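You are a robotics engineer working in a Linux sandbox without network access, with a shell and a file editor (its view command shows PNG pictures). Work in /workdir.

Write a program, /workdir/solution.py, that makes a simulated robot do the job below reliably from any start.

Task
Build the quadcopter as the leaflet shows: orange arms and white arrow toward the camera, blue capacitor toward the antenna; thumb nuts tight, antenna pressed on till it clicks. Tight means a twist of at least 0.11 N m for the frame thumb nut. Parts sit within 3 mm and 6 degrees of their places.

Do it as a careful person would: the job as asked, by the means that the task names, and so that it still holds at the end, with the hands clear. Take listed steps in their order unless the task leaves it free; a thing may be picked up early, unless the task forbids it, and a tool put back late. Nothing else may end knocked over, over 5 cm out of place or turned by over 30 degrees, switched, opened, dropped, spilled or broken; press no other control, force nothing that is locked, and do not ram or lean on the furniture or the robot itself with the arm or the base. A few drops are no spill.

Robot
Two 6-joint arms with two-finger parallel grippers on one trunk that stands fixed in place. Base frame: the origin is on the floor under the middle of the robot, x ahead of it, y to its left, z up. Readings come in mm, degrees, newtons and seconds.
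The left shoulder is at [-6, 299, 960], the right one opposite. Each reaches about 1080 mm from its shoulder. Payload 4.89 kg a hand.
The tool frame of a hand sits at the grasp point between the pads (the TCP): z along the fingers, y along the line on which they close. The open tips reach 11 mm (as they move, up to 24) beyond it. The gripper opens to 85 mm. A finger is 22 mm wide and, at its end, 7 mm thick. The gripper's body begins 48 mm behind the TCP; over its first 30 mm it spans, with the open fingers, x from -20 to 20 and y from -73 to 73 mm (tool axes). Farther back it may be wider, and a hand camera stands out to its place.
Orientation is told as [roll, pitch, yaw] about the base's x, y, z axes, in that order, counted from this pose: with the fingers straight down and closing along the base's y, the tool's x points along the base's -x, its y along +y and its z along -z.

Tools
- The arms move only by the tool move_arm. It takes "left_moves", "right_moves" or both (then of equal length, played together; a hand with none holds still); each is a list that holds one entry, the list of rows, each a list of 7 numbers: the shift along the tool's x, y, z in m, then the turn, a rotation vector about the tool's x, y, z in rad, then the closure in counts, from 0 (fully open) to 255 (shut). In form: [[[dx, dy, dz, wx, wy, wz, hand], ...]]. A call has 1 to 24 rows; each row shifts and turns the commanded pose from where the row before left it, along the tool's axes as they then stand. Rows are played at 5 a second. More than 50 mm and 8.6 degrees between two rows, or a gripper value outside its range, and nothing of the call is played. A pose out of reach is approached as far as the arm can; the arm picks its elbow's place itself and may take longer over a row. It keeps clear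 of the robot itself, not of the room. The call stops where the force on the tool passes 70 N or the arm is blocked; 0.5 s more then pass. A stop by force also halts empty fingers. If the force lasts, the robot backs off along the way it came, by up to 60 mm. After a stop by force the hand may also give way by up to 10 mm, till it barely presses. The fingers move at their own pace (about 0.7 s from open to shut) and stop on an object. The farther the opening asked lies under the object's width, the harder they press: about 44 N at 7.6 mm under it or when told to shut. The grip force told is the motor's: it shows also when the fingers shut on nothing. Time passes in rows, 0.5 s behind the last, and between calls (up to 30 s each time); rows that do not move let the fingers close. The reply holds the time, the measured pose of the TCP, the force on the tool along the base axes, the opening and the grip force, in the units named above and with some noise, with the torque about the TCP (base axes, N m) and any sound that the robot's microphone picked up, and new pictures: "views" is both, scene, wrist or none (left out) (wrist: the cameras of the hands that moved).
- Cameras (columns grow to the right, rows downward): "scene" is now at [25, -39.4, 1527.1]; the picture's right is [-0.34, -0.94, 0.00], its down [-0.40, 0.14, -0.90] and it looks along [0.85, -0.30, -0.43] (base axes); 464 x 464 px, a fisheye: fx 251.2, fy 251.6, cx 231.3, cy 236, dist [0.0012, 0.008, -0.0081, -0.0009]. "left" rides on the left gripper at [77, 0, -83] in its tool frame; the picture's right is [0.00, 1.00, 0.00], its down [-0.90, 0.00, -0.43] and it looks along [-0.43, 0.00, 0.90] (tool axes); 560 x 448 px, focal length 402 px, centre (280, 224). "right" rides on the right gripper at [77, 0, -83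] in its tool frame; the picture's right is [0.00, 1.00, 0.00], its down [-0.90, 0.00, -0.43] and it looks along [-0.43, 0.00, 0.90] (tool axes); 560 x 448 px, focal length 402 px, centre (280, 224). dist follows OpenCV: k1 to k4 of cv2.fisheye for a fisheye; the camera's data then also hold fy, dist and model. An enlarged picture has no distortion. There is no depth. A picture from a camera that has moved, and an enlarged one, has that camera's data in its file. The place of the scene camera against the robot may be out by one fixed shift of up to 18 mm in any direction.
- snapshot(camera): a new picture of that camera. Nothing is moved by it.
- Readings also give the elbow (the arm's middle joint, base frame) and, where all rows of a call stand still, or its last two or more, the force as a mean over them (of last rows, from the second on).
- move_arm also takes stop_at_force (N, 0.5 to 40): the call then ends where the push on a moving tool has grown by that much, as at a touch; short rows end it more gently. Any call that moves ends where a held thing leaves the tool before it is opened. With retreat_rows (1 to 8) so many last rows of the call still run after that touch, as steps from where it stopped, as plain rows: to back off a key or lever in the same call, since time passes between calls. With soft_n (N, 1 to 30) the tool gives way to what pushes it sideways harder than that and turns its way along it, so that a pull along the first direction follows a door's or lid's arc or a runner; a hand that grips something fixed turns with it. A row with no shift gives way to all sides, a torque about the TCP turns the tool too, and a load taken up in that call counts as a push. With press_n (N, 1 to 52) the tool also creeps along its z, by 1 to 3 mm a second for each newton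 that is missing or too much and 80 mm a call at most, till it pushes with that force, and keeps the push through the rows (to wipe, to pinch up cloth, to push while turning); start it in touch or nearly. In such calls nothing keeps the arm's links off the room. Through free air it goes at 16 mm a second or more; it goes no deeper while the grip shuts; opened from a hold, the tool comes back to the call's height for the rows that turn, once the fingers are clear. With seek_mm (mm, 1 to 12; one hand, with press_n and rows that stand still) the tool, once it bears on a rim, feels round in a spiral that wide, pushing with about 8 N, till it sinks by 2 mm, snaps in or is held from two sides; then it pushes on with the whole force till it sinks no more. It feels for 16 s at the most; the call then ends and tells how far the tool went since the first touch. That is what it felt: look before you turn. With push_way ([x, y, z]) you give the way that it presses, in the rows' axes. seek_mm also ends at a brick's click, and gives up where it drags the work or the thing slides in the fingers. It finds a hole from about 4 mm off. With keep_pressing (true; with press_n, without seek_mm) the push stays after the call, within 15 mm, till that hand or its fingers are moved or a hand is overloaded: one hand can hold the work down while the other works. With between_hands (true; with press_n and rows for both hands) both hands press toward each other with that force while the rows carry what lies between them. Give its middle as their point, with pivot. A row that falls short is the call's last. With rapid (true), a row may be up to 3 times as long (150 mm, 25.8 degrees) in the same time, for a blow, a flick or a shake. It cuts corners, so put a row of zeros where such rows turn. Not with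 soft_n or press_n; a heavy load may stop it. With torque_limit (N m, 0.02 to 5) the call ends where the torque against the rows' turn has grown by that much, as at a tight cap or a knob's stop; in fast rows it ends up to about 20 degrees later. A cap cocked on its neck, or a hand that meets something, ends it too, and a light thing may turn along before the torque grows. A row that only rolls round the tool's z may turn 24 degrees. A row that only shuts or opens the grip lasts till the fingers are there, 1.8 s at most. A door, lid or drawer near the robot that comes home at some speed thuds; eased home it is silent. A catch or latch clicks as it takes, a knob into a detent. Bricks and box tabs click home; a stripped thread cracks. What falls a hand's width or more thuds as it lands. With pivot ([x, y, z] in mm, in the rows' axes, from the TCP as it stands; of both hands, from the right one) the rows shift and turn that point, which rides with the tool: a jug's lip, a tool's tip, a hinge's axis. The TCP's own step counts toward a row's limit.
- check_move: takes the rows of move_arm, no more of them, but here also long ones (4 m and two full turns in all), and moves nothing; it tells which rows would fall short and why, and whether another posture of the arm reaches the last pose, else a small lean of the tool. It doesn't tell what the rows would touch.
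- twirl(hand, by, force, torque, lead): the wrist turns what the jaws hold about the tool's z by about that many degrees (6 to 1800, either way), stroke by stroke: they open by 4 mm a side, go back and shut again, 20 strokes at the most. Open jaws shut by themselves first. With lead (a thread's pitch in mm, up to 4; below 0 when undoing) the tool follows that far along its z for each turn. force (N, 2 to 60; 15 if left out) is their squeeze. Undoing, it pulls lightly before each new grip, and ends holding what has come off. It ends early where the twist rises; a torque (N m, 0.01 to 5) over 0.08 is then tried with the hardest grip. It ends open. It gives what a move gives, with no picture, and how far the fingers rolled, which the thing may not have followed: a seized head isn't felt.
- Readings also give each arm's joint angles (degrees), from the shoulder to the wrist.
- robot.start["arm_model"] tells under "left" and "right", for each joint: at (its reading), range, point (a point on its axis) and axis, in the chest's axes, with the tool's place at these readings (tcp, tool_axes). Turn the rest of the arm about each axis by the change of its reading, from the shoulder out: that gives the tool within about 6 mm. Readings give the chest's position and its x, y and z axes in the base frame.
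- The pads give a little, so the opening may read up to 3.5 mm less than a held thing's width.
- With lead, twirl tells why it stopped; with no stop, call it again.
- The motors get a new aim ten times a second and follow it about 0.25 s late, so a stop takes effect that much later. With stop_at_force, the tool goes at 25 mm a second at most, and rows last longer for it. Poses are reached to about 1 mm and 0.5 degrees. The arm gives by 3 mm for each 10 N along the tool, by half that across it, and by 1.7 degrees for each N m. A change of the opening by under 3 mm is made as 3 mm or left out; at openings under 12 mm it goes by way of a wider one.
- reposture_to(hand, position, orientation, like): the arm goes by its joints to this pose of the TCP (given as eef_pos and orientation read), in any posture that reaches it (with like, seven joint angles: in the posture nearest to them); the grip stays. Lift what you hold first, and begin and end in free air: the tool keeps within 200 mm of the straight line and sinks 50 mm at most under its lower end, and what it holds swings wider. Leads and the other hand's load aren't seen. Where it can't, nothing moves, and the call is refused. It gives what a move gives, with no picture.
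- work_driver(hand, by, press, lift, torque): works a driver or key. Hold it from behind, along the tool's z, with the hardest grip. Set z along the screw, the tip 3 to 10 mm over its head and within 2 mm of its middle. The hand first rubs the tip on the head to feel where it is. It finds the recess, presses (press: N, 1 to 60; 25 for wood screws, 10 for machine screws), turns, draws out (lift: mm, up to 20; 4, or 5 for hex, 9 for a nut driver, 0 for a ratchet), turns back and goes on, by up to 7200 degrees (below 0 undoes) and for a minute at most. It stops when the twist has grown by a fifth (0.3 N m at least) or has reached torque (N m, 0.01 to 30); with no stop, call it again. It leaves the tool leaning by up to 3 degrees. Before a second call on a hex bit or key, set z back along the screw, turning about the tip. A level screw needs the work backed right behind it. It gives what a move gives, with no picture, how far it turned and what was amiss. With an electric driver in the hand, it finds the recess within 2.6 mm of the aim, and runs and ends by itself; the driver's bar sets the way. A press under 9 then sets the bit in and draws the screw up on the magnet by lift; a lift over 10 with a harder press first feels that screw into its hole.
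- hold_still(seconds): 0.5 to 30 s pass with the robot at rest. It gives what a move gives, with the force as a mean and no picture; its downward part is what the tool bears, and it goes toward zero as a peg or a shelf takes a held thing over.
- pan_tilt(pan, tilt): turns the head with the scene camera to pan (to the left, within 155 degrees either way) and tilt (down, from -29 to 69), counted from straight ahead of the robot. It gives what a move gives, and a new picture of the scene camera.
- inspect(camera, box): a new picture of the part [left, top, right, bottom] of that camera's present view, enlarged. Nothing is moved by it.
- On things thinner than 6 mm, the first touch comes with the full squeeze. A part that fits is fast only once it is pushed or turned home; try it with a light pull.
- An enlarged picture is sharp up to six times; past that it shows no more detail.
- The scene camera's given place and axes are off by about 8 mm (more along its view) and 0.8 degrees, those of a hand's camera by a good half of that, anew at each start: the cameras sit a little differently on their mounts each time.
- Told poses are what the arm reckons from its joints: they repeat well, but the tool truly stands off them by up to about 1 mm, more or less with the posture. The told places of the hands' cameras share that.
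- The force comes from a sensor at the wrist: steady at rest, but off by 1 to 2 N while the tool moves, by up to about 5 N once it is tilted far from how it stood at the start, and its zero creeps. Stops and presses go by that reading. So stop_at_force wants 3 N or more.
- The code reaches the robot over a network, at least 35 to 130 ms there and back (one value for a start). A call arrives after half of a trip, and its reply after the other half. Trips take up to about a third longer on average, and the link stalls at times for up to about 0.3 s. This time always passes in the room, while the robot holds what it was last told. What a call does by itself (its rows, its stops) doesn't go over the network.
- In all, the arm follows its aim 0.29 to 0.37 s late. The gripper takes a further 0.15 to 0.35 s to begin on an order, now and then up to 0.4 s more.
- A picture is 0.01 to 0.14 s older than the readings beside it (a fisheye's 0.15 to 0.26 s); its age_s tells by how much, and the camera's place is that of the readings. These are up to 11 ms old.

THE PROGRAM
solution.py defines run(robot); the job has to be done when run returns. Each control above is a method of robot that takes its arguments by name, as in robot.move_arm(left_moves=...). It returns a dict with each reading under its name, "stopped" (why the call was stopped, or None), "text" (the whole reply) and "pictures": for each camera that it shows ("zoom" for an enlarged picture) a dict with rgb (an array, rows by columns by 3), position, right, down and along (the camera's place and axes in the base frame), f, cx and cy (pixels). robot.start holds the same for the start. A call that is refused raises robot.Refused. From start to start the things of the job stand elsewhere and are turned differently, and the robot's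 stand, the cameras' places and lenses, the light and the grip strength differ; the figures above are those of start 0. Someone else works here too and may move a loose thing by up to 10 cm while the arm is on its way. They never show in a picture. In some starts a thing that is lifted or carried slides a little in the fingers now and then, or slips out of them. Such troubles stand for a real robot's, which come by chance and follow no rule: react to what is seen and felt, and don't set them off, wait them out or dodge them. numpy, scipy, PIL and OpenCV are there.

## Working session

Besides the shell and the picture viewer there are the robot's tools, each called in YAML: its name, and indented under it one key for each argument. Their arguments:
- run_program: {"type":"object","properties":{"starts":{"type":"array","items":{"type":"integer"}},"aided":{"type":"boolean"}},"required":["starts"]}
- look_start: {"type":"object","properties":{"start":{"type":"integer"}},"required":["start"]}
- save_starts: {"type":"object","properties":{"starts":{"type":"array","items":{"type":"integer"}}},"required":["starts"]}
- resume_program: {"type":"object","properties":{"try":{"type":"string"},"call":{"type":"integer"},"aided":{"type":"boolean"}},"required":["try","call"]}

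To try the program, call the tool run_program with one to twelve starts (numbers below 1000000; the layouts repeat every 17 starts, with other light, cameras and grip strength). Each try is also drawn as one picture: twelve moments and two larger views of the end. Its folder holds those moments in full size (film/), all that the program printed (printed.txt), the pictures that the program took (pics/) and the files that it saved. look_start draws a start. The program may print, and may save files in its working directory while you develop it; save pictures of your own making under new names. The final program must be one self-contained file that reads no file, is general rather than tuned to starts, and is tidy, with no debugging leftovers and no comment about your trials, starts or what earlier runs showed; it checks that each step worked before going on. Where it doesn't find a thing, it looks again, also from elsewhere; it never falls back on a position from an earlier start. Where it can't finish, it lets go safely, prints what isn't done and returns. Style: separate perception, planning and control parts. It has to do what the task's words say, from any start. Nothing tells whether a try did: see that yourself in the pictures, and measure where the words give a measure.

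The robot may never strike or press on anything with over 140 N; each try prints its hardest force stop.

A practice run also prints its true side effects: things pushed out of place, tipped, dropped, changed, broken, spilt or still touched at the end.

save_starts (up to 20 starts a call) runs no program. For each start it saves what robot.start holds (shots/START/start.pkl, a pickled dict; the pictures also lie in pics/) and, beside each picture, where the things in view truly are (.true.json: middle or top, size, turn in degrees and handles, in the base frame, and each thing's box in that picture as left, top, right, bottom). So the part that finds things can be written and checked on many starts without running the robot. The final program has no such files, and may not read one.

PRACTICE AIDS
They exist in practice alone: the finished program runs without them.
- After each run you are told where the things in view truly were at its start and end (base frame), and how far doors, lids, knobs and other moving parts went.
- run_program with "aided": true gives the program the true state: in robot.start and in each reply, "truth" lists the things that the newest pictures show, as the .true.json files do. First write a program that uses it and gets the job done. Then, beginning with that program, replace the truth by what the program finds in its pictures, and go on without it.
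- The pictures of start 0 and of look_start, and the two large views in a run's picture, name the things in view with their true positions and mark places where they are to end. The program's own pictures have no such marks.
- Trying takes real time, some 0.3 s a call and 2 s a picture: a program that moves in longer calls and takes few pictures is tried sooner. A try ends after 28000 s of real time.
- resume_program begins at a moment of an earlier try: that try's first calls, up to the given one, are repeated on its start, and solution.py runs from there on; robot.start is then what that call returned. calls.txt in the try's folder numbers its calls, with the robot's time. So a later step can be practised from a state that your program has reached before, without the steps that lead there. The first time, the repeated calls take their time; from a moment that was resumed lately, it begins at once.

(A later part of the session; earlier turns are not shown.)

```bash
cd /workdir; cat src/c_vision.py src/cc_finding.py
```

```text
# ======================================================================================================
# Perception
# ======================================================================================================

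# How the surfaces look once the camera's colour cast is taken out; the first shade is the usual one.
SHADES = {
    "mat": [(78, 118, 97), (42, 68, 55)],
    "tray": [(178, 170, 150), (110, 104, 90)],
    "black": [(46, 46, 45), (26, 25, 24), (68, 68, 67)],
    "grey": [(135, 137, 138)],
    "white": [(232, 234, 228)],
    "steel": [(190, 190, 186), (150, 152, 148)],
    "orange": [(215, 115, 57), (145, 80, 44)],
    "teal": [(50, 145, 146), (48, 112, 113)],
    "red": [(165, 42, 35), (125, 32, 24), (82, 36, 28), (205, 55, 45), (135, 62, 52)],
    "crimson": [(168, 54, 72), (108, 42, 52), (215, 75, 100), (170, 116, 124)],
    "gold": [(170, 132, 42), (120, 95, 42), (235, 205, 92), (245, 240, 180)],
    "yellow": [(190, 158, 62)],
    "purple": [(113, 78, 162), (80, 55, 120)],
    "blue": [(56, 75, 124), (53, 62, 92), (108, 118, 160)],
    "green": [(52, 91, 63)],
}
ALIKE = [{"gold", "yellow"}, {"mat", "green"}, {"white", "steel", "grey"}]
COLOUR_AXES = np.array([[1 / 3, 1 / 3, 1 / 3], [1, -1, 0], [0.5, 0.5, -1]]) * [[0.6], [1], [1]]


def tone(rgb):
    """Brightness and two colour opponents; their differences do not depend on exposure or colour cast."""
    return np.log(np.asarray(rgb, np.float32) + 12) @ COLOUR_AXES.T.astype(np.float32)


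def colour_step(inside, outside):
    """The direction in which the tone changes on passing from the outside colour (the mat, if there is none) to
    the inside one. Brightness counts for little, since shadows and gloss change it too."""
    if "bore" in (inside, outside):
        return np.array([-1.0 if inside == "bore" else 1.0, 0, 0])
    return unit((tone(SHADES[inside][0]) - tone(SHADES[outside or "mat"][0])) * (0.15, 1, 1))


PICTURE = np.array([560.0, 448.0])
FOCAL = 401.5
CAMERA_TILT = 25.5
CAMERA_MOUNT = shift(76.7, 0, -82.9) @ turn("y", -CAMERA_TILT) @ turn("z", 90)


@dataclass
class Eye:
    """What has been learnt about a hand's camera: how it sits on its mount, and its colour cast."""
    error: np.ndarray = field(default_factory=lambda: np.eye(4))
    gains: np.ndarray = field(default_factory=lambda: np.ones(3))


class View:
    """A picture, the place of the camera that took it, and the hand as it stood in the way."""

    def __init__(self, picture, eye, hand):
        left, _, right = np.linalg.svd(np.stack([picture[k] for k in ("right", "down", "along")], 1))
        self.told = pose(picture["position"], left @ right)
        self.eye = eye
        self.error = np.eye(4)      # of the arm in this posture
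        self.focal = float(picture["f"])
        self.centre = np.array([picture["cx"], picture["cy"]]) - 0.5
        self.raw = picture["rgb"]
        self.size = np.array(self.raw.shape[1::-1])
        self.hand = hand

    @cached_property
    def rgb(self):
        return cv2.GaussianBlur(self.raw.astype(np.float32) * np.float32(self.eye.gains), (0, 0), 0.7)

    @property
    def pose(self):
        return self.told @ self.eye.error @ self.error

    def project(self, points):
        local = place(inverse(self.pose), points)
        return self.centre + self.focal * local[..., :2] / np.maximum(local[..., 2:], 1.0)

    def rays(self, pixels):
        local = np.concatenate([(pixels - self.centre) / self.focal, np.ones(pixels.shape[:-1] + (1,))], -1)
        return unit(local) @ self.pose[:3, :3].T

    def on_plane(self, pixels, z):
        rays = self.rays(pixels)
        return self.pose[:3, 3] + rays * (z - self.pose[2, 3]) / np.minimum(rays[..., 2:], -1e-3)

    def holds(self, pixels, border=0):
        return ((pixels >= border) & (pixels <= self.size - 1 - border)).all(-1)

    def faces(self, body):
        """Whether any of the body lies within the picture."""
        return bool(self.holds(self.project(place(body.pose, body.shape.rough_skin))).any())

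    def cast(self, pixels, bodies):
        """For each pixel: the range of what is met first, and its piece (None where nothing is)."""
        rays = self.rays(pixels)
        nearest, met = np.full(len(rays), np.inf), np.full(len(rays), None, object)
        for body in bodies:
            origin, local = place(inverse(body.pose), self.pose[:3, 3]), rays @ body.pose[:3, :3]
            if not body.crossed_by(origin, local):
                continue
            for piece in body.pieces:
                reach = piece.entry(origin, local)
                closer = reach < nearest
                nearest[closer], met[closer] = reach[closer], piece
        return nearest, met

    def hand_mask(self, margin):
        mask = np.zeros(self.rgb.shape[:2], np.uint8)
        for piece in self.hand.pieces:
            corners = np.clip(self.project(place(self.hand.pose, piece.vertices)), -2e4, 2e4)
            cv2.fillConvexPoly(mask, cv2.convexHull(corners.astype(np.int32)), 1)
        return cv2.dilate(mask, np.ones((2 * margin + 1,) * 2, np.uint8)) > 0


@dataclass
class Contour:
    """Points of a body's colour edges as one view should show them."""
    points: np.ndarray      # in the body's frame
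    normals: np.ndarray     # in the picture, pointing out of the piece
    steps: np.ndarray       # the change of tone to expect
    weights: np.ndarray


def rims(piece, frame, view):
    """The closed lines that may show as edges: each with the sense of its outward normal, and whether it is
    the crease between a plate's lit top and its darker side."""
    pixels = view.project(place(frame, piece.vertices)).astype(np.float32)
    yield piece.vertices[cv2.convexHull(pixels, returnPoints=False).ravel()], 1, False
    if piece.holes:
        yield piece.vertices[piece.vertices[:, 2] == piece.high[2]], 1, True
    for hole in piece.holes:
        yield at_height(hole, piece.low[2]), -1, False
        yield at_height(hole, piece.high[2]), -1, False
        yield at_height(hole, piece.high[2]), -1, True


def expected_contour(view, body, others=(), spacing=5.0):
    """Walks round each piece and keeps the stretches that are in plain sight and part two colours."""
    points, normals, owners, creases = [], [], [], []
    for piece in (piece for piece in body.pieces if piece.traced):
        for line, sense, crease in rims(piece, body.pose, view):
            line = np.vstack([line, line[:1]])
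            pixels = view.project(place(body.pose, line))
            sides = np.diff(pixels, axis=0)
            run = np.r_[0, np.cumsum(np.linalg.norm(sides, axis=1) + 1e-9)]
            count = int(np.clip(run[-1] / spacing, 8, 1500))
            marks = (np.arange(count) + 0.5) * run[-1] / count
            side = np.searchsorted(run, marks) - 1
            share = (marks - run[side]) / (run[side + 1] - run[side])
            area = (pixels[:-1, 0] * sides[:, 1] - pixels[:-1, 1] * sides[:, 0]).sum()
            points.append(line[side] + share[:, None] * (line[side + 1] - line[side]))
            normals.append(unit(sides[side, ::-1] * (1, -1)) * np.sign(area) * sense)
            owners += [piece] * count
            creases += [crease] * count
    pixels = view.project(place(body.pose, np.vstack(points)))
    shown = view.holds(pixels, 4)
    points, normals, pixels = np.vstack(points)[shown], np.vstack(normals)[shown], pixels[shown]
    owners, creases = np.array(owners, object)[shown], np.array(creases)[shown]
    ranges = np.linalg.norm(place(body.pose, points) - view.pose[:3, 3], axis=1)
    probes = np.vstack([pixels + step * normals for step in (-0.6, 0.6, -2.5, 2.5)])
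    reach, met = (a.reshape(4, -1) for a in view.cast(probes, [body, view.hand, *others]))
    keep, steps = [], []
    for i, piece in enumerate(owners):
        inside, outside, deep_inside, far_outside = (None if m is None else m.colour for m in met[:, i])
        plain = met[0, i] is piece and deep_inside == inside and reach[1, i] > ranges[i] - 0.5
        if plain and creases[i] and met[3, i] is piece:
            keep.append(i)
            steps.append((inside, "bore"))
        elif plain and not creases[i] and not {outside, far_outside} & {inside, "metal", "hand"}:
            keep.append(i)
            steps.append((inside, outside))
    table = {pair: colour_step(*pair) for pair in set(steps)}
    weights = np.minimum(spacing * ranges[keep] / view.focal / 3.0, 1.0)
    return Contour(points[keep], normals[keep], np.array([table[pair] for pair in steps]).reshape(-1, 3), weights)


def find_edges(view, frame, contour, reach):
    """Looks along each normal for the expected change of tone; gives the pixels and which were found."""
    world = place(frame, contour.points)
    pixels = view.project(world)
    scale = view.focal / np.linalg.norm(world - view.pose[:3, 3], axis=1)
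    limit = np.maximum(reach * scale, 2.0)
    span = int(min(limit.max(), 70)) + 4
    offsets = np.arange(-span, span + 1)
    profile = 0
    for aside in (-1.5, 0, 1.5):
        middle = pixels + aside * contour.normals[:, ::-1] * (1, -1)
        grid = (middle[:, None] + offsets[:, None] * contour.normals[:, None]).astype(np.float32)
        profile = profile + cv2.remap(view.rgb, grid, None, cv2.INTER_LINEAR, borderMode=cv2.BORDER_REPLICATE) / 3
    along = np.einsum("nkc,nc->nk", tone(profile), contour.steps)
    contrast = along[:, :-4] - along[:, 4:]
    slope = np.linalg.norm(profile[:, 2:] - profile[:, :-2], axis=2)
    before, here, after, offsets = slope[:, :-2], slope[:, 1:-1], slope[:, 2:], offsets[2:-2]
    valid = (here >= before) & (here > after) & (contrast > 0.07) & (np.abs(offsets) <= limit[:, None])
    merit = valid * np.minimum(contrast, 0.4) * np.exp(-0.7 * (offsets / limit[:, None]) ** 2)
    best = (np.arange(len(merit)), merit.argmax(1))
    bend = np.minimum(before[best] - 2 * here[best] + after[best], -1e-6)
    offset = offsets[best[1]] + np.clip(0.5 * (before[best] - after[best]) / bend, -0.5, 0.5)
    return pixels + offset[:, None] * contour.normals, merit[best] > 0, np.minimum(contrast[best] / 0.25, 1.0)


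def edge_terms(view, frame, contour, targets):
    """Edge misses in mm, how they change with a shift and turn of the body and of the camera, and mm per pixel."""
    world = place(frame, contour.points)
    local = (world - view.pose[:3, 3]) @ view.pose[:3, :3]
    pixel_size = local[:, 2] / view.focal
    misses = ((view.project(world) - targets) * contour.normals).sum(1) * pixel_size
    in_camera = np.c_[contour.normals, -(contour.normals * local[:, :2]).sum(1) / local[:, 2]]
    in_world = in_camera @ view.pose[:3, :3].T
    by_body = np.c_[in_world, np.cross(world - frame[:3, 3], in_world)]
    return misses, by_body, -np.c_[in_camera, np.cross(local, in_camera)], pixel_size


def belief(shifts, turns, axes=np.eye(3), lever=(0, 0, 0)):
    """How firmly a pose is held to its guess, from the doubt in mm along and in degrees about these axes.
    The shifts are those of the point that lies at lever from the pose's origin."""
    frame = np.block([[np.eye(3), np.zeros((3, 3))], [np.cross(np.eye(3), lever), np.eye(3)]])
    frame = frame @ np.kron(np.eye(2), axes[:3, :3])
    return frame @ np.diag(np.r_[np.broadcast_to(shifts, 3), np.radians(np.broadcast_to(turns, 3))] ** -2.0) @ frame.T


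MOUNT_BELIEF = belief((3, 3, 7), 0.5)
POSTURE_BELIEF = belief(0.3, 0.07)
SWELL = 0.4     # pixels


def departure(frame, guess):
    return np.r_[frame[:3, 3] - guess[:3, 3], to_vector(frame[:3, :3] @ guess[:3, :3].T)]


@dataclass
class Fit:
    pose: np.ndarray
    support: float      # the share of the expected edges that lie where they should
    length: float       # how much edge that is, in mm


def fit_bodies(bodies, views, beliefs, reaches, others=(), calibrate=False):
    """Moves the bodies till their edges match the views. Blur and bevels make things look a little fatter or
    thinner, so each body's swell is fitted as well. With calibrate, so are the errors of the camera's mount and
    of the arm in each view."""
    guesses, frames, swells = [body.pose for body in bodies], [body.pose for body in bodies], np.zeros(len(bodies))
    cameras = [views[0].eye, *views] if calibrate else []
    beliefs = [*beliefs, MOUNT_BELIEF, *[POSTURE_BELIEF] * len(views)][:len(bodies) + len(cameras)]
    prior = block_diag(*beliefs, np.eye(len(bodies)) / SWELL ** 2)
    for reach in reaches:
        matches = []
        for (v, view), (k, body) in itertools.product(enumerate(views), enumerate(bodies)):
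            rest = [other.at(frame) for other, frame in zip(bodies, frames) if other is not body]
            contour = expected_contour(view, body.at(frames[k]), [*rest, *others], 5.0 if reach < 1.5 else 8.0)
            if len(contour.points):
                matches.append((v, k, contour, *find_edges(view, frames[k], contour, reach)))
        for narrowing in (0.6, 0.4, 0.3, 0.2, 0.2):
            drift = [*map(departure, frames, guesses), *(departure(camera.error, np.eye(4)) for camera in cameras)]
            normal, pull = prior.copy(), prior @ np.r_[np.ravel(drift), swells]
            agreed, expected = np.zeros(len(bodies)), np.full(len(bodies), 1e-6)
            for v, k, contour, targets, found, clarity in matches:
                misses, by_body, by_camera, pixel_size = edge_terms(views[v], frames[k], contour, targets)
                misses += swells[k] * pixel_size
                noise = np.hypot(0.12, 0.4 * pixel_size)
                weight = found * clarity * contour.weights / (1 + (misses / np.maximum(narrowing * reach, noise)) ** 2)
                by_pose = np.zeros((len(misses), len(beliefs), 6))
                by_pose[:, k] = by_body
                if calibrate:
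                    by_pose[:, len(bodies)] = by_pose[:, len(bodies) + 1 + v] = by_camera
                jacobian = np.c_[by_pose.reshape(len(misses), -1), np.outer(pixel_size, np.eye(len(bodies))[k])]
                normal += jacobian.T @ (jacobian * (weight / noise ** 2)[:, None])
                pull += jacobian.T @ (weight / noise ** 2 * misses)
                agreed[k] += contour.weights[found & (np.abs(misses) < 2.5 * noise)].sum()
                expected[k] += contour.weights.sum()
            step = -np.linalg.solve(normal, pull)
            steps, swells = step[:-len(bodies)].reshape(-1, 6), swells + step[-len(bodies):]
            frames = [pose(f[:3, 3] + s[:3], from_vector(s[3:]) @ f[:3, :3]) for f, s in zip(frames, steps)]
            for camera, s in zip(cameras, steps[len(bodies):]):
                camera.error = camera.error @ pose(s[:3], from_vector(s[3:]))
    DEV['swell'] = swells  #dev
    return [Fit(f, a / e, 3 * a) for f, a, e in zip(frames, agreed, expected)]


def fit_body(body, views, firmness, reaches, others=()):
    return fit_bodies([body], views, [firmness], reaches, others)[0]


COLOURS = [*SHADES, "metal", "bore"]
REDDISH = ("red", "crimson", "orange")          # in the shade, one may pass for another
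BLANK, UNTOLD = 255, COLOURS.index("green")     # in a sketch: nothing, and what cannot be told from the mat


def colour_chances(rgb):
    """For each colour and pixel, the chance that the pixel shows that colour."""
    tones = tone(rgb) / np.float32((0.17, 0.11, 0.13))
    weights = []
    for shades in SHADES.values():
        gaps = [((tones - centre) ** 2).sum(-1) for centre in tone(shades) / np.float32((0.17, 0.11, 0.13))]
        weights.append((1 + np.min(gaps, 0) / 4) ** -4)
    own = dict(zip(SHADES, weights / (np.sum(weights, 0) + 1e-3)))
    chances = {name: sum(own[n] for n in next((group for group in ALIKE if name in group), [name])) for name in own}
    chances["red"], chances["crimson"] = own["red"] + own["crimson"] / 2, own["crimson"] + own["red"] / 2
    return chances | dict.fromkeys(("metal", "bore"), 1 - chances["mat"] - chances["tray"])


def evenly_exposed(rgb):
    """The picture, brightened or darkened till the mat and the trays have their usual shades."""
    sample = rgb[::6, ::6]
    chances = colour_chances(sample)
    ratios = np.concatenate([sample[chances[name] > 0.8][:, 1] / SHADES[name][0][1] for name in ("mat", "tray")])
    return rgb / np.float32(np.percentile(ratios, 60)) if len(ratios) > 200 else rgb


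def colour_gains(pictures):
    """The factors that take a camera's colour cast out, from the green of the mat in its pictures."""
    rgb = np.vstack([picture[::4, ::4].reshape(-1, 3) for picture in pictures]).astype(float)
    green = (rgb[:, 1] > 1.15 * rgb[:, 0]) & (rgb[:, 1] > rgb[:, 2]) & (rgb[:, 1] > 50)
    if green.sum() < 200:
        raise Trouble("the bench's mat is not in sight")
    gains = SHADES["mat"][0] / np.median(rgb[green], 0)
    return gains / gains[1]


@dataclass
class Match:
    """How well a body explains a view, in shares of the body's area."""
    pose: np.ndarray
    area: float = 0.0       # in square mm
    in_sight: float = 0.0
    agreement: float = 0.0  # what has the body's colours
    bare: float = 0.0       # what shows the bare bench instead
    gain: float = 0.0       # the agreement that no known part accounts for, less what is bare
    key: float = 0.0        # the agreement within the pieces of its key colour

    @property
    def merit(self):
        return self.gain * self.area ** 0.75

    @property
    def present(self):
        return self.agreement - self.bare > 0.35 * self.in_sight

    @property
    def convincing(self):
        return self.in_sight > 0.5 and self.agreement - self.bare > 0.25 and self.gain > 0.15 and self.key > 0.3


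class Sight:
    """A view sorted into colours at about a pixel per mm, and how much of it the known things explain."""

    def __init__(self, view, outline=None):
        self.view = view
        middle = view.on_plane(view.size / 2, TABLE_Z)
        self.scale = float(np.clip(np.linalg.norm(middle - view.pose[:3, 3]) / view.focal / 0.7, 0.1, 1))
        rgb = cv2.resize(view.rgb, None, fx=self.scale, fy=self.scale, interpolation=cv2.INTER_AREA)
        self.chances = colour_chances(evenly_exposed(rgb))
        self.clear = cv2.resize(np.float32(~view.hand_mask(3)), rgb.shape[1::-1], interpolation=cv2.INTER_NEAREST)
        if outline is not None:
            pixels = np.stack(np.meshgrid(*map(np.arange, rgb.shape[1::-1])), -1)
            self.clear *= inset(outline, view.on_plane(self.to_view(pixels), TABLE_Z)) > 1
        self.bare = self.chances["mat"] + self.chances["tray"]
        self.open = self.clear.copy()      # what no known part explains
        self.found_patches = {}

    def to_view(self, pixels):
        return (pixels + 0.5) / self.scale - 0.5

    def project(self, points):
        return (self.view.project(points) + 0.5) * self.scale - 0.5

    def pixels_per_mm(self, point):
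        return self.scale * self.view.focal / np.linalg.norm(point - self.view.pose[:3, 3], axis=-1)

    def sketch(self, body):
        """The body's colours as the view should show them, and the pixel of that picture's top left corner."""
        world = body.vertices()
        pixels = np.clip(self.project(world), -300, np.array(self.clear.shape[::-1]) + 300)
        corner = np.floor(pixels.min(0)).astype(int)
        canvas = np.full((np.ceil(pixels.max(0)).astype(int) - corner + 1)[::-1], BLANK, np.uint8)
        points = np.int32((pixels - corner) * 8)
        starts = np.cumsum([0] + [len(piece.vertices) for piece in body.pieces])
        for k in np.argsort(np.maximum.reduceat(world[:, 2], starts[:-1]), kind="stable"):
            piece = body.pieces[k]
            rim = cv2.convexHull(points[starts[k]:starts[k + 1]])
            cv2.fillConvexPoly(canvas, rim, COLOURS.index(piece.colour), shift=3)
            for hole in piece.holes:
                if np.ptp(hole, axis=0).min() > 8:
                    rim = self.project(place(body.pose, at_height(hole, piece.high[2])))
                    cv2.fillConvexPoly(canvas, np.int32((rim - corner) * 8), BLANK, shift=3)
        return canvas, corner

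    def claim(self, body):
        """Counts the body as known."""
        self.found_patches = {}
        canvas, corner = self.sketch(body)
        canvas = cut_out(canvas, -corner, self.clear.shape, BLANK)
        for number in np.unique(canvas[canvas != BLANK]):
            area = cv2.dilate(np.uint8(canvas == number), np.ones((3, 3), np.uint8)) > 0
            colours = REDDISH if COLOURS[number] in REDDISH else [COLOURS[number]]
            self.open[area] *= np.clip(1 - 1.5 * sum(self.chances[colour][area] for colour in colours), 0, 1)

    def blank_out(self, body):
        canvas, corner = self.sketch(body)
        area = np.uint8(cut_out(canvas, -corner, self.clear.shape, BLANK) != BLANK)
        self.clear *= cv2.dilate(area, np.ones((7, 7), np.uint8)) == 0
        self.open *= self.clear

    def match(self, body, reach=0.0):
        """The best match for the body when it is shifted along the bench by up to reach."""
        canvas, corner = self.sketch(body)
        span = int(reach * self.pixels_per_mm(body.centre))
        corner, size = corner - span, np.add(canvas.shape, 2 * span)
        clear, unexplained, bare = (cut_out(image, corner, size) for image in (self.clear, self.open, self.bare))
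        stencils = {COLOURS[n]: np.float32(canvas == n) for n in np.unique(canvas) if n not in (BLANK, UNTOLD)}
        if not stencils:
            return Match(body.pose)
        chances = {name: cut_out(self.chances[name], corner, size) for name in stencils}
        gains = sum(cv2.matchTemplate(chances[name] * unexplained - bare * clear, stencil, cv2.TM_CCORR)
                    for name, stencil in stencils.items())
        row, column = np.unravel_index(np.argmax(gains), gains.shape)
        window = np.s_[row:row + canvas.shape[0], column:column + canvas.shape[1]]
        whole = sum(stencils.values())
        area, seen = whole.sum(), clear[window] * whole
        shares = {name: (chances[name][window] * stencil * seen).sum() for name, stencil in stencils.items()}
        key = getattr(body.shape, "key_colour", None)
        pixel = self.to_view(self.project(body.centre) + (column - span, row - span))
        moved = shift(*(self.view.on_plane(pixel, body.centre[2]) - body.centre)) @ body.pose
        return Match(moved, area / self.pixels_per_mm(body.centre) ** 2, seen.sum() / area, sum(shares.values()) / area,
                     (bare[window] * seen).sum() / area, gains[row, column] / area,
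                     shares[key] / stencils[key].sum() if key in shares else 0.0)

    def best_match(self, shape, poses, reach, step):
        """The best match near any of the poses, whose headings lie that step apart."""
        matches = sorted((self.match(Body(shape, frame), reach) for frame in poses), key=lambda match: -match.merit)[:4]
        while step > 2:
            step /= 2
            matches = [max(match, *(self.match(Body(shape, spun(match.pose, shape.centre, angle)), 3)
                                    for angle in (step, -step)), key=lambda match: match.merit) for match in matches]
        return max(matches, key=lambda match: match.merit)

    def patches(self, kind):
        """The pixels in the middles of the unexplained patches that have the kind's key colour."""
        colour = kind.key_colour
        if colour not in self.found_patches:
            mask = np.uint8(self.chances[colour] * self.open > 0.5)
            if colour == "black":
                mask = cv2.morphologyEx(mask, cv2.MORPH_OPEN, np.ones((5, 5), np.uint8))
            _, _, stats, middles = cv2.connectedComponentsWithStats(mask)
            middles = self.to_view(middles[1:])
            areas = stats[1:, cv2.CC_STAT_AREA] / self.pixels_per_mm(self.view.on_plane(middles, TABLE_Z)) ** 2
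            self.found_patches[colour] = middles, areas
        middles, areas = self.found_patches[colour]
        return [tuple(middle) for middle in middles[areas > 15 + 0.05 * np.prod((kind.key.high - kind.key.low)[:2])]]


def cut_out(image, corner, size, fill=0):
    """The part of the image with this top left corner (column, row) and size (rows, columns)."""
    result = np.full(size, fill, image.dtype)
    low, high = np.maximum(corner[::-1], 0), np.minimum(corner[::-1] + size, image.shape)
    if (high > low).all():
        (top, left), (bottom, right) = low - corner[::-1], high - corner[::-1]
        result[top:bottom, left:right] = image[low[0]:high[0], low[1]:high[1]]
    return result


def inset(outline, points):
    """How far the points lie inside an outline, given as lines that have it on their negative side."""
    return -(np.asarray(points)[..., :2] @ outline[:, :2].T + outline[:, 2]).max(-1)
```

```bash
cd /workdir; cat src/ce_fixtures.py src/d_bench.py src/e_kinematics.py
```

```text
class Mosaic:
    """The mat and the pale things on it as several views show them, on a plan of the bench."""

    CELL = 2.0

    def __init__(self, views):
        self.grid = np.moveaxis(np.mgrid[400:1400:self.CELL, -1100:600:self.CELL], 0, -1)
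        points = np.dstack([self.grid, np.full(self.grid.shape[:2], TABLE_Z + 3)])
        total = 0
        for view in views:
            sight = Sight(view)
            layers = np.dstack([sight.chances["mat"], sight.chances["tray"] + sight.chances["white"],
                                np.ones_like(sight.clear)]) * sight.clear[..., None]
            total = total + cv2.remap(layers, np.float32(sight.project(points)), None, cv2.INTER_LINEAR)
        self.mat, self.pale = np.moveaxis(total[..., :2] / np.maximum(total[..., 2:], 0.5), -1, 0)

    def outline(self):
        """The mat's edge, as lines that have it on their negative side."""
        green = ndimage.binary_opening(self.mat > 0.5, np.ones((7, 7)))
        corners = cv2.convexHull(np.float32(self.grid[green]))
        return ConvexHull(cv2.approxPolyDP(corners, 3, True)[:, 0]).equations

    def tray(self, kind, side):
        """The tray in the left (1) or right (-1) part of the bench: a pale oblong with the mat round it."""
        offsets = np.moveaxis(np.mgrid[-100:101, -100:101], 0, -1) * self.CELL
        middle = np.average(self.grid[..., 1], weights=self.mat)
        best = (0.0, None)
        for angle in np.arange(-30, 30, 1.5):
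            depth = (kind.high[:2] - np.abs(offsets @ turn("z", angle)[:2, :2])).min(-1)
            stencil = np.float32(np.sign(depth) * (np.abs(depth) < 16))
            scores = cv2.filter2D(self.pale - self.mat, -1, stencil / np.abs(stencil).sum(), borderType=0)
            scores[side * (self.grid[..., 1] - middle) < 0] = 0
            if scores.max() > best[0]:
                best = scores.max(), shift(*self.grid.reshape(-1, 2)[scores.argmax()], TABLE_Z) @ turn("z", angle)
        if best[0] < 0.35:
            raise Trouble(f"the {kind.name} is not in sight")
        return Body(kind, best[1])

    def leaflet(self, trays):
        """The leaflet, from the straight line along which its pale face rises from the mat."""
        foot = (np.roll(self.mat, 2, 0) > 0.5) & (self.mat < 0.5) & (np.roll(self.pale, -3, 0) > 0.5)
        points = self.grid[foot]
        for tray in trays:
            local = (points - tray.pose[:2, 3]) @ tray.pose[:2, :2]
            points = points[(np.abs(local) > tray.shape.high[:2] + 12).any(1)]
        best = (0, None)
        for angle in np.arange(-30, 30, 0.5) if len(points) else ():
            depths, across = (points @ turn("z", angle)[:2, :2]).T
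            near = np.abs(depths - np.sort(depths)[::5, None]) < 4
            line = near[near.sum(1).argmax()]
            if line.sum() > best[0]:
                middle = np.percentile(across[line], (1, 99)).mean()
                best = line.sum(), turn("z", angle) @ shift(depths[line].mean(), middle, TABLE_Z)
                DEV['ends'] = np.ptp(np.percentile(across[line], (1, 99)))  #dev
        if best[0] < 60:
            raise Trouble("the leaflet is not in sight")
        log("   leaflet", fmt(best[1]), DEV['ends'])  #dev
        return Body(LEAFLET, best[1])


@dataclass(eq=False)
class Part(Body):
    """A part of the kit. Its seat is its pose on the bottom plate, once it has been fitted."""
    seat: np.ndarray = None
    setbacks: int = 0

    @property
    def kind(self):
        return self.shape


MOTOR_ARMS = (ORANGE_ARM, TEAL_ARM)
GOOD_FIT, FAIR_FIT, ROUGH_FIT = 0.75, 0.5, 0.35     # supports


class Bench:
    """What is known of the things on the bench."""

    def __init__(self):
        self.outline = None     # of the mat, as lines that have it on their negative side
        self.fixtures = []      # the trays and the leaflet
        self.loose = []
        self.held = []
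        self.fitted = []
        self.site = None        # the pose of the drone's bottom plate
        self.drone_shape = None

    def drone(self):
        return Body(self.drone_shape, self.site)

    def bodies(self, but=()):
        return ([self.drone()] if self.fitted else []) + [b for b in self.fixtures + self.loose if b not in but]

    def of_kind(self, *kinds):
        return [part for part in self.loose if part.kind in kinds]

    def count(self):
        return Counter(part.kind for part in self.loose + self.held + self.fitted)

    def missing(self):
        return KIT - self.count()

    def add_to_drone(self, part, seat):
        """From now on the part is seen as one with the bottom plate. Arms have too much play to steer by."""
        pieces = self.drone_shape.pieces if self.fitted else []
        self.drone_shape = Shape(pieces + [piece.moved(seat, part.kind not in MOTOR_ARMS) for piece in part.pieces])
        self.loose.remove(part)
        self.fitted.append(part)
        part.seat = seat

    def floor(self, points):
        """The height of the mat, or of a tray's floor, under the points."""
        heights = np.full(np.shape(points)[:-1], TABLE_Z)
        for tray in (body for body in self.fixtures if body.shape is not LEAFLET):
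            local = (np.asarray(points)[..., :2] - tray.pose[:2, 3]) @ tray.pose[:2, :2]
            heights = np.where((np.abs(local) < tray.shape.high[:2]).all(-1), TABLE_Z + TRAY_FLOOR, heights)
        return heights

    # ---- Finding things by their colours ----

    def map_out(self, views):
        """Starts afresh from views of the whole bench, with the mat, the trays and the leaflet."""
        mosaic = Mosaic(views)
        trays = [mosaic.tray(ARM_TRAY, 1), mosaic.tray(PLATE_TRAY, -1)]
        self.outline, self.fixtures, self.loose = mosaic.outline(), [*trays, mosaic.leaflet(trays)], []
        for tray in trays:
            fit = fit_body(tray, views, belief((4, 4, 0.1), (0.05, 0.05, 2)), (6, 3, 1.5))
            log("   tray", fmt(tray.pose), fmt(fit.pose), fit.support)  #dev
            tray.pose = fit.pose

    def sight(self, view):
        """A sight of the view in which the leaflet and the things in the hands are left out."""
        sight = Sight(view, self.outline)
        for body in self.held + [body for body in self.fixtures if body.shape is LEAFLET]:
            sight.blank_out(body)
        return sight

    def locate(self, sight, kind, pixel):
        """Matches for a part of this kind that shows its key colour at about this pixel: one for each way in which
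        it may rest, the best first."""
        found = []
        for rest in kind.rests:
            key = place(rest, kind.key.centre)
            floor = self.floor(sight.view.on_plane(pixel, TABLE_Z + key[2])) + kind.perch
            spot = shift(*sight.view.on_plane(pixel, floor + key[2]))
            span = 360 // len(kind.turns) if lean(rest) % 180 < 45 else 360
            step = 12 if span > 90 else 0
            poses = [spot @ turn("z", angle) @ shift(*-key) @ rest for angle in range(0, span, step or span)]
            found.append(sight.best_match(kind, poses, np.clip(kind.key.radius, 8, 45), step))
        return sorted(found, key=lambda match: -match.merit * (1 if lean(match.pose) > 45 else 1.25))

    def discover(self, sights, kinds, known):
        """Finds parts of these kinds in what is not yet explained, the clearest first, as far as the kit has them."""
        found, tried = [], {}
        while True:
            wanted = KIT - Counter(part.kind for part in known + found)
            options = {}
            for sight, kind in itertools.product(sights, (kind for kind in kinds if wanted[kind])):
                for patch in sight.patches(kind):
                    if (sight, kind, patch) not in tried:
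                        tried[sight, kind, patch] = self.locate(sight, kind, np.array(patch))[0]
                        m = tried[sight, kind, patch]  #dev
                        log("   cand", sights.index(sight), kind.name, fmt(m.pose), "g", m.gain, "a", m.agreement, "b", m.bare, "k", m.key, "s", m.in_sight, m.merit) if DEV.get('v') else 0  #dev
                    if tried[sight, kind, patch].convincing:
                        options[sight, kind, patch] = tried[sight, kind, patch]
            if not options:
                return found
            sight, kind, _ = best = max(options, key=lambda option: options[option].merit)
            part = Part(kind, options[best].pose)
            tried[best] = sight.match(part)
            if tried[best].merit > 0.9 * options[best].merit and tried[best].convincing:
                found.append(part)
                for other in (other for other in sights if other.view.faces(part)):
                    other.claim(part.at(other.match(part, 0 if other is sight else 10).pose))
                tried[best] = Match(part.pose)

    def track_drone(self, sights):
        """Looks for the drone all round its site if it is no longer there."""
        match, sight = max(((sight.match(self.drone(), 5), sight) for sight in sights), key=lambda m: m[0].in_sight)
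        if match.in_sight > 0.5 and not match.present:
            poses = [spun(self.site, self.drone_shape.centre, angle) for angle in range(0, 360, 10)]
            match = sight.best_match(self.drone_shape, poses, 120, 10)
            log("   drone tracked", fmt(self.site), fmt(match.pose), match)  #dev
            if match.in_sight > 0.5 and match.present:
                self.site = match.pose

    def review(self, views, kinds=tuple(KIT)):
        """Brings the loose parts in line with some views: keeps those that they confirm, drops those that are
        gone and adds new ones of these kinds."""
        sights = [self.sight(view) for view in views]
        if self.fitted:
            self.track_drone(sights)
            for sight in sights:
                sight.blank_out(self.drone())
        confirmed, doubtful = self.confirm(sights)
        known = self.fitted + self.held + confirmed
        new = self.discover(sights, [kind for kind in kinds if kind in MOTOR_ARMS], known)
        new += self.discover(sights, [kind for kind in kinds if kind not in MOTOR_ARMS], known + new)
        for part, other in itertools.product(list(new), doubtful):
            if part in new and part.kind is other.kind and np.linalg.norm(part.centre - other.centre) < part.kind.radius:
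                new[new.index(part)], other.pose = other, part.kind.turned_like(part.pose, other.pose)
        self.loose = [part for part in self.loose if part not in new] + new
        for part in new:
            fit = self.measure(part, [view for view in views if view.faces(part)])
            log("   new", part.kind.name, fmt(part.pose), fmt(fit.pose), fit.support, fit.length)  #dev
            part.pose = fit.pose if fit.support > ROUGH_FIT else part.pose
            overlaps = any(np.linalg.norm(part.centre - other.centre) < other.kind.radius for other in doubtful)
            if part not in doubtful and self.count()[part.kind] > KIT[part.kind] and (overlaps or fit.support < GOOD_FIT):
                log("   one too many")  #dev
                self.loose.remove(part)

    def confirm(self, sights):
        """Drops the loose parts whose places are bare; gives those that are there and those that are in doubt."""
        confirmed, doubtful = [], []
        for part in list(self.loose):
            seen = {sight: sight.match(part, 4) for sight in sights if sight.view.faces(part)}
            best = max(seen.values(), key=lambda match: match.in_sight, default=Match(part.pose))
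            if best.in_sight > 0.3 and not best.present:
                log("   doubtful", part.kind.name, fmt(part.pose), best.in_sight, best.agreement, best.bare)  #dev
                if best.bare > 0.45 * best.in_sight:
                    self.loose.remove(part)
                else:
                    doubtful.append(part)
                continue
            if best.in_sight > 0.3:
                confirmed.append(part)
            if best.in_sight > 0.8 and distance(best.pose, part.pose) > 2:
                part.pose = best.pose
            for sight, match in seen.items():
                sight.claim(part.at(match.pose))
        return confirmed, doubtful

    # ---- Measuring things by their edges ----

    def resting(self, part):
        """The part as it would rest on the floor under it, and how firmly to believe in that pose."""
        kind = part.kind
        ups = np.array([(rest @ spin)[2, :3] for rest in kind.rests for spin in kind.turns]) @ part.pose[:3, :3].T
        frame = pose(part.centre, aligning(ups[ups[:, 2].argmax()], UP)) @ shift(*-part.centre) @ part.pose
        foot = place(frame, kind.foot or kind.centre)
        firmness = belief((8, 8, 0.2), (0.1, 2 if kind.foot else 0.1, 5), turn("z", heading(frame)), foot - frame[:3, 3])
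        return part.at(raised(frame, self.floor(foot) - place(frame, kind.vertices)[:, 2].min())), firmness

    def measure(self, part, views, guess=None):
        """The fit of a loose part: resting on the floor, unless it fits clearly better in another way."""
        others, body = self.bodies(but=[part]), Part(part.kind, part.pose if guess is None else guess)
        firmness = belief(4, 5, lever=body.centre - body.pose[:3, 3])
        free = fit_body(body, views, firmness, (5, 3, 1.5, 0.8, 0.5), others)
        body, firmness = self.resting(Part(part.kind, free.pose))
        rests = fit_body(body, views, firmness, (2.5, 1.2, 0.6), others)
        log("     measure", part.kind.name, "free", fmt(free.pose), free.support, "rest", fmt(rests.pose), rests.support, rests.length)  #dev
        return free if free.support > rests.support + 0.08 else rests

    def identify(self, part, views):
        """Measures the part, and tries the best matches of its colours too, in case it lies another way round."""
        fits, pixel = [self.measure(part, views)], views[0].project(place(part.pose, part.kind.key.centre))
        for rank, match in enumerate(self.locate(self.sight(views[0]), part.kind, pixel)):
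            other = part.kind.turned_like(match.pose, fits[0].pose)
            if max(fit.support for fit in fits) < GOOD_FIT or rank == 0 and angle_between(other, fits[0].pose) > 12:
                fits.append(self.measure(part, views, other))
        return max(fits, key=lambda fit: fit.support * fit.length)

    def measure_drone(self, view):
        """Measures where the drone stands; it is taken to be level."""
        for reaches in ((6, 3, 1.5), (2, 1, 0.5)):
            level = shift(*self.site[:2, 3], TABLE_Z) @ turn("z", heading(self.site))
            fit = fit_body(self.drone().at(level), [view], belief((4, 4, 0.15), (0.05, 0.05, 4)), reaches, self.held)
            self.site = fit.pose if fit.support > FAIR_FIT else self.site
        log(" drone", fmt(fit.pose), fit.support, fit.length)  #dev
        show("drone", [view], [self.drone().at(fit.pose)], self.held)  #dev
        if fit.support <= FAIR_FIT:
            raise Trouble("the drone is not where it was")

    def measure_held(self, part, view):
        """Measures a part in the fingers. If it has slid between them, it is looked for in their plane."""
        tool, others = view.hand.pose, self.bodies()
        tilt = 0.2 if part.kind.round else 1.5
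        fit = fit_body(part, [view], belief((0.7, 0.4, 0.4), (0.5, tilt, 0.5), tool), (1.5, 0.8, 0.5), others)
        log(" held", fmte(inverse(tool) @ fit.pose @ inverse(part.pose) @ tool), fit.support, fit.length)  #dev
        if fit.support < GOOD_FIT:
            pads = tool @ shift(z=15)
            firmness = belief((3, 0.4, 3), (0.5, 6, 0.5), tool, pads[:3, 3] - part.pose[:3, 3])
            slides = [pads @ shift(x, 0, z) @ turn("y", angle) @ inverse(pads)
                      for x, z, angle in itertools.product((-4, 0, 4), (0, 4), (-8, 0, 8))]
            slid = max((fit_body(part.at(slide @ part.pose), [view], firmness, (3, 1.5, 0.8, 0.5), others)
                        for slide in slides), key=lambda option: option.support)
            log("   slid?", fmte(inverse(pads) @ slid.pose @ inverse(part.pose) @ pads), slid.support, slid.length)  #dev
            fit = slid if slid.support > fit.support + 0.12 else fit
        show("held", [view], [part.at(fit.pose)], others)  #dev
        if fit.support < FAIR_FIT:
            raise Trouble(f"the {part.kind.name} does not sit in the fingers as it should")
        part.pose = fit.pose

    def measure_together(self, part, view):
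        """Measures the drone and the part above it in one view, so that the camera's errors cancel."""
        beliefs = [belief((0.7, 0.7, 0.15), (0.05, 0.05, 0.5)),
                   belief((0.5, 0.3, 0.3), (0.3, 0.1 if part.kind.round else 0.7, 0.3), view.hand.pose)]
        drone, held = fit_bodies([self.drone(), part], [view], beliefs, (1.5, 0.8, 0.5))
        log(" hover drone", fmte(inverse(self.site) @ drone.pose), drone.support, drone.length, "part", fmte(inverse(view.hand.pose) @ held.pose @ inverse(part.pose) @ view.hand.pose), held.support, held.length)  #dev
        show("hover", [view], [self.drone().at(drone.pose), part.at(held.pose)])  #dev
        self.site, part.pose = drone.pose, held.pose
        return min(drone.support, held.support)

    def is_seated(self, part, seat, view):
        """Whether the view shows the part all the way down on its pins."""
        beliefs = [belief((1, 1, 0.15), (0.05, 0.05, 1)), belief((1, 1, 2), (0.7, 0.7, 1.5), self.site)]
        drone, fit = fit_bodies([self.drone(), part.at(self.site @ seat)], [view], beliefs, (2.5, 1.2, 0.6))
        log(" seated", part.kind.name, fmte(inverse(drone.pose @ seat) @ fit.pose), fit.support, fit.length, "drone", fmt(drone.pose), drone.support, drone.length)  #dev
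        show("seated", [view], [part.at(fit.pose), self.drone().at(drone.pose)])  #dev
        self.site, part.pose = drone.pose if drone.support > FAIR_FIT else self.site, fit.pose
        miss = (fit.pose - self.site @ seat)[:3, 3]
        return fit.support > FAIR_FIT and np.linalg.norm(miss[:2]) < 2 and miss[2] < 2.5

    def out_of_place(self, views):
        """The parts on the outside of the drone that none of the views shows in their places."""
        sights = [self.sight(view) for view in views]
        parts = [part for part in self.fitted if part.kind in (*MOTOR_ARMS, TOP_PLATE, NUT, ANTENNA)]
        log(" final", [(p.kind.name, [round(float(s.match(p.at(self.site @ p.seat), 2).key), 2) for s in sights]) for p in parts])  #dev
        return [part for part in parts
                if not any(sight.match(part.at(self.site @ part.seat), 2).key > 0.4 for sight in sights)]

    def calibrate(self, part, views):
        """Fits the camera's mount so that all views agree on where a part rests. The last view is the new one."""
        match = self.sight(views[-1]).match(part, 20)
        if not match.present or len(views) > 1 and distance(match.pose, part.pose) > 12:
            raise Trouble(f"the {part.kind.name} is not where it was")
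        if len(views) == 1:
            part.pose = match.pose
        body, firmness = self.resting(part)
        fit = fit_bodies([body], views, [firmness], (6, 3, 1.5, 0.7), self.bodies(but=[part]), calibrate=True)[0]
        log("   calibrate", len(views), distance(match.pose, part.pose), fmt(fit.pose), fit.support, fmte(views[0].eye.error))  #dev
        part.pose = fit.pose
        return fit.support


# ======================================================================================================
# Planning
# ======================================================================================================

class Kinematics:
    """One arm as a chain of six joints, the last of which rolls the tool about its z axis."""

    ELBOW = 2
    SPAN = 920.0    # from the base to the wrist's centre, at most

    def __init__(self, model, chest):
        self.used = [i for i, (low, high) in enumerate(model["range"]) if high > low]
        self.rest = np.array(model["at"])[self.used]
        self.limits = np.array(model["range"])[self.used] + (4, -4)
        self.limits[self.ELBOW, 0] = 24
        self.points = place(chest, np.array(model["point"])[self.used])
        self.axes = unit(np.array(model["axis"])[self.used] @ chest[:3, :3].T)
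        self.tool = chest @ pose(model["tcp"], np.array(model["tool_axes"]).T)
        self.base = self.points[0]
        self.wrist = place(inverse(self.tool), self.points[4:5]) * UP

    def chain(self, angles):
        """For rows of joint angles: the tool's poses, and each joint's point and axis."""
        frames, points, axes = np.tile(np.eye(4), (len(angles), 1, 1)), [], []
        for point, axis, change in zip(self.points, self.axes, np.radians(angles - self.rest).T):
            points.append(frames[:, :3, :3] @ point + frames[:, :3, 3])
            axes.append(frames[:, :3, :3] @ axis)
            step = np.tile(np.eye(4), (len(angles), 1, 1))
            step[:, :3, :3] = from_vector(change[:, None] * axis)
            step[:, :3, 3] = point - step[:, :3, :3] @ point
            frames = frames @ step
        return frames @ self.tool, np.stack(points, 1), np.stack(axes, 1)

    def solve(self, targets):
        """The joint angles for each tool pose, and whether the arm reaches it with room to spare."""
        targets = np.asarray(targets).reshape(-1, 4, 4)
        angles = np.tile(self.rest, (len(targets), 1))
        for _ in range(14):
            tools, points, axes = self.chain(angles)
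            along = tools[:, None, :3, 2]
            miss = np.c_[targets[:, :3, 3] - tools[:, :3, 3], 300 * (targets[:, :3, 2] - tools[:, :3, 2])]
            effect = np.concatenate([np.cross(axes, tools[:, None, :3, 3] - points), 300 * np.cross(axes, along)], 2)
            step = np.linalg.solve(effect @ effect.transpose(0, 2, 1) + 30 * np.eye(6), effect @ miss[..., None])
            step = np.degrees(step[..., 0])
            angles += step / np.maximum(np.abs(step).max(1, keepdims=True) / 25, 1)
            angles[:, :5] = np.clip(angles[:, :5], *self.limits[:5].T)
        across = np.cross(tools[:, :3, 0], targets[:, :3, 0])
        roll = np.arctan2((across * axes[:, 5]).sum(1), (tools[:, :3, 0] * targets[:, :3, 0]).sum(1))
        angles[:, 5] = (angles[:, 5] + np.degrees(roll) + 180) % 360 - 180
        return angles, (np.linalg.norm(miss, axis=1) < 1) & (np.abs(angles[:, 5]) < self.limits[5, 1])

    def reaches(self, targets):
        return self.solve(targets)[1]

    def may_reach(self, targets):
        """A quick test that lets through all that the arm reaches: is the wrist near enough?"""
        return np.linalg.norm(place_all(targets, self.wrist)[:, 0] - self.base, axis=1) < self.SPAN

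    def route(self, start, goal):
        """Poses along the straight line from start to goal, turning the way that the joints allow."""
        first, last = self.solve([start, goal])[0]
        shares = np.linspace(0, 1, int(np.abs(last - first).max() / 30) + 2)[1:-1, None]
        rotations = self.chain(first + shares * (last - first))[0][:, :3, :3] if len(shares) else []
        positions = start[:3, 3] + shares * (goal[:3, 3] - start[:3, 3])
        return [pose(position, rotation) for position, rotation in zip(positions, rotations)] + [goal]
```

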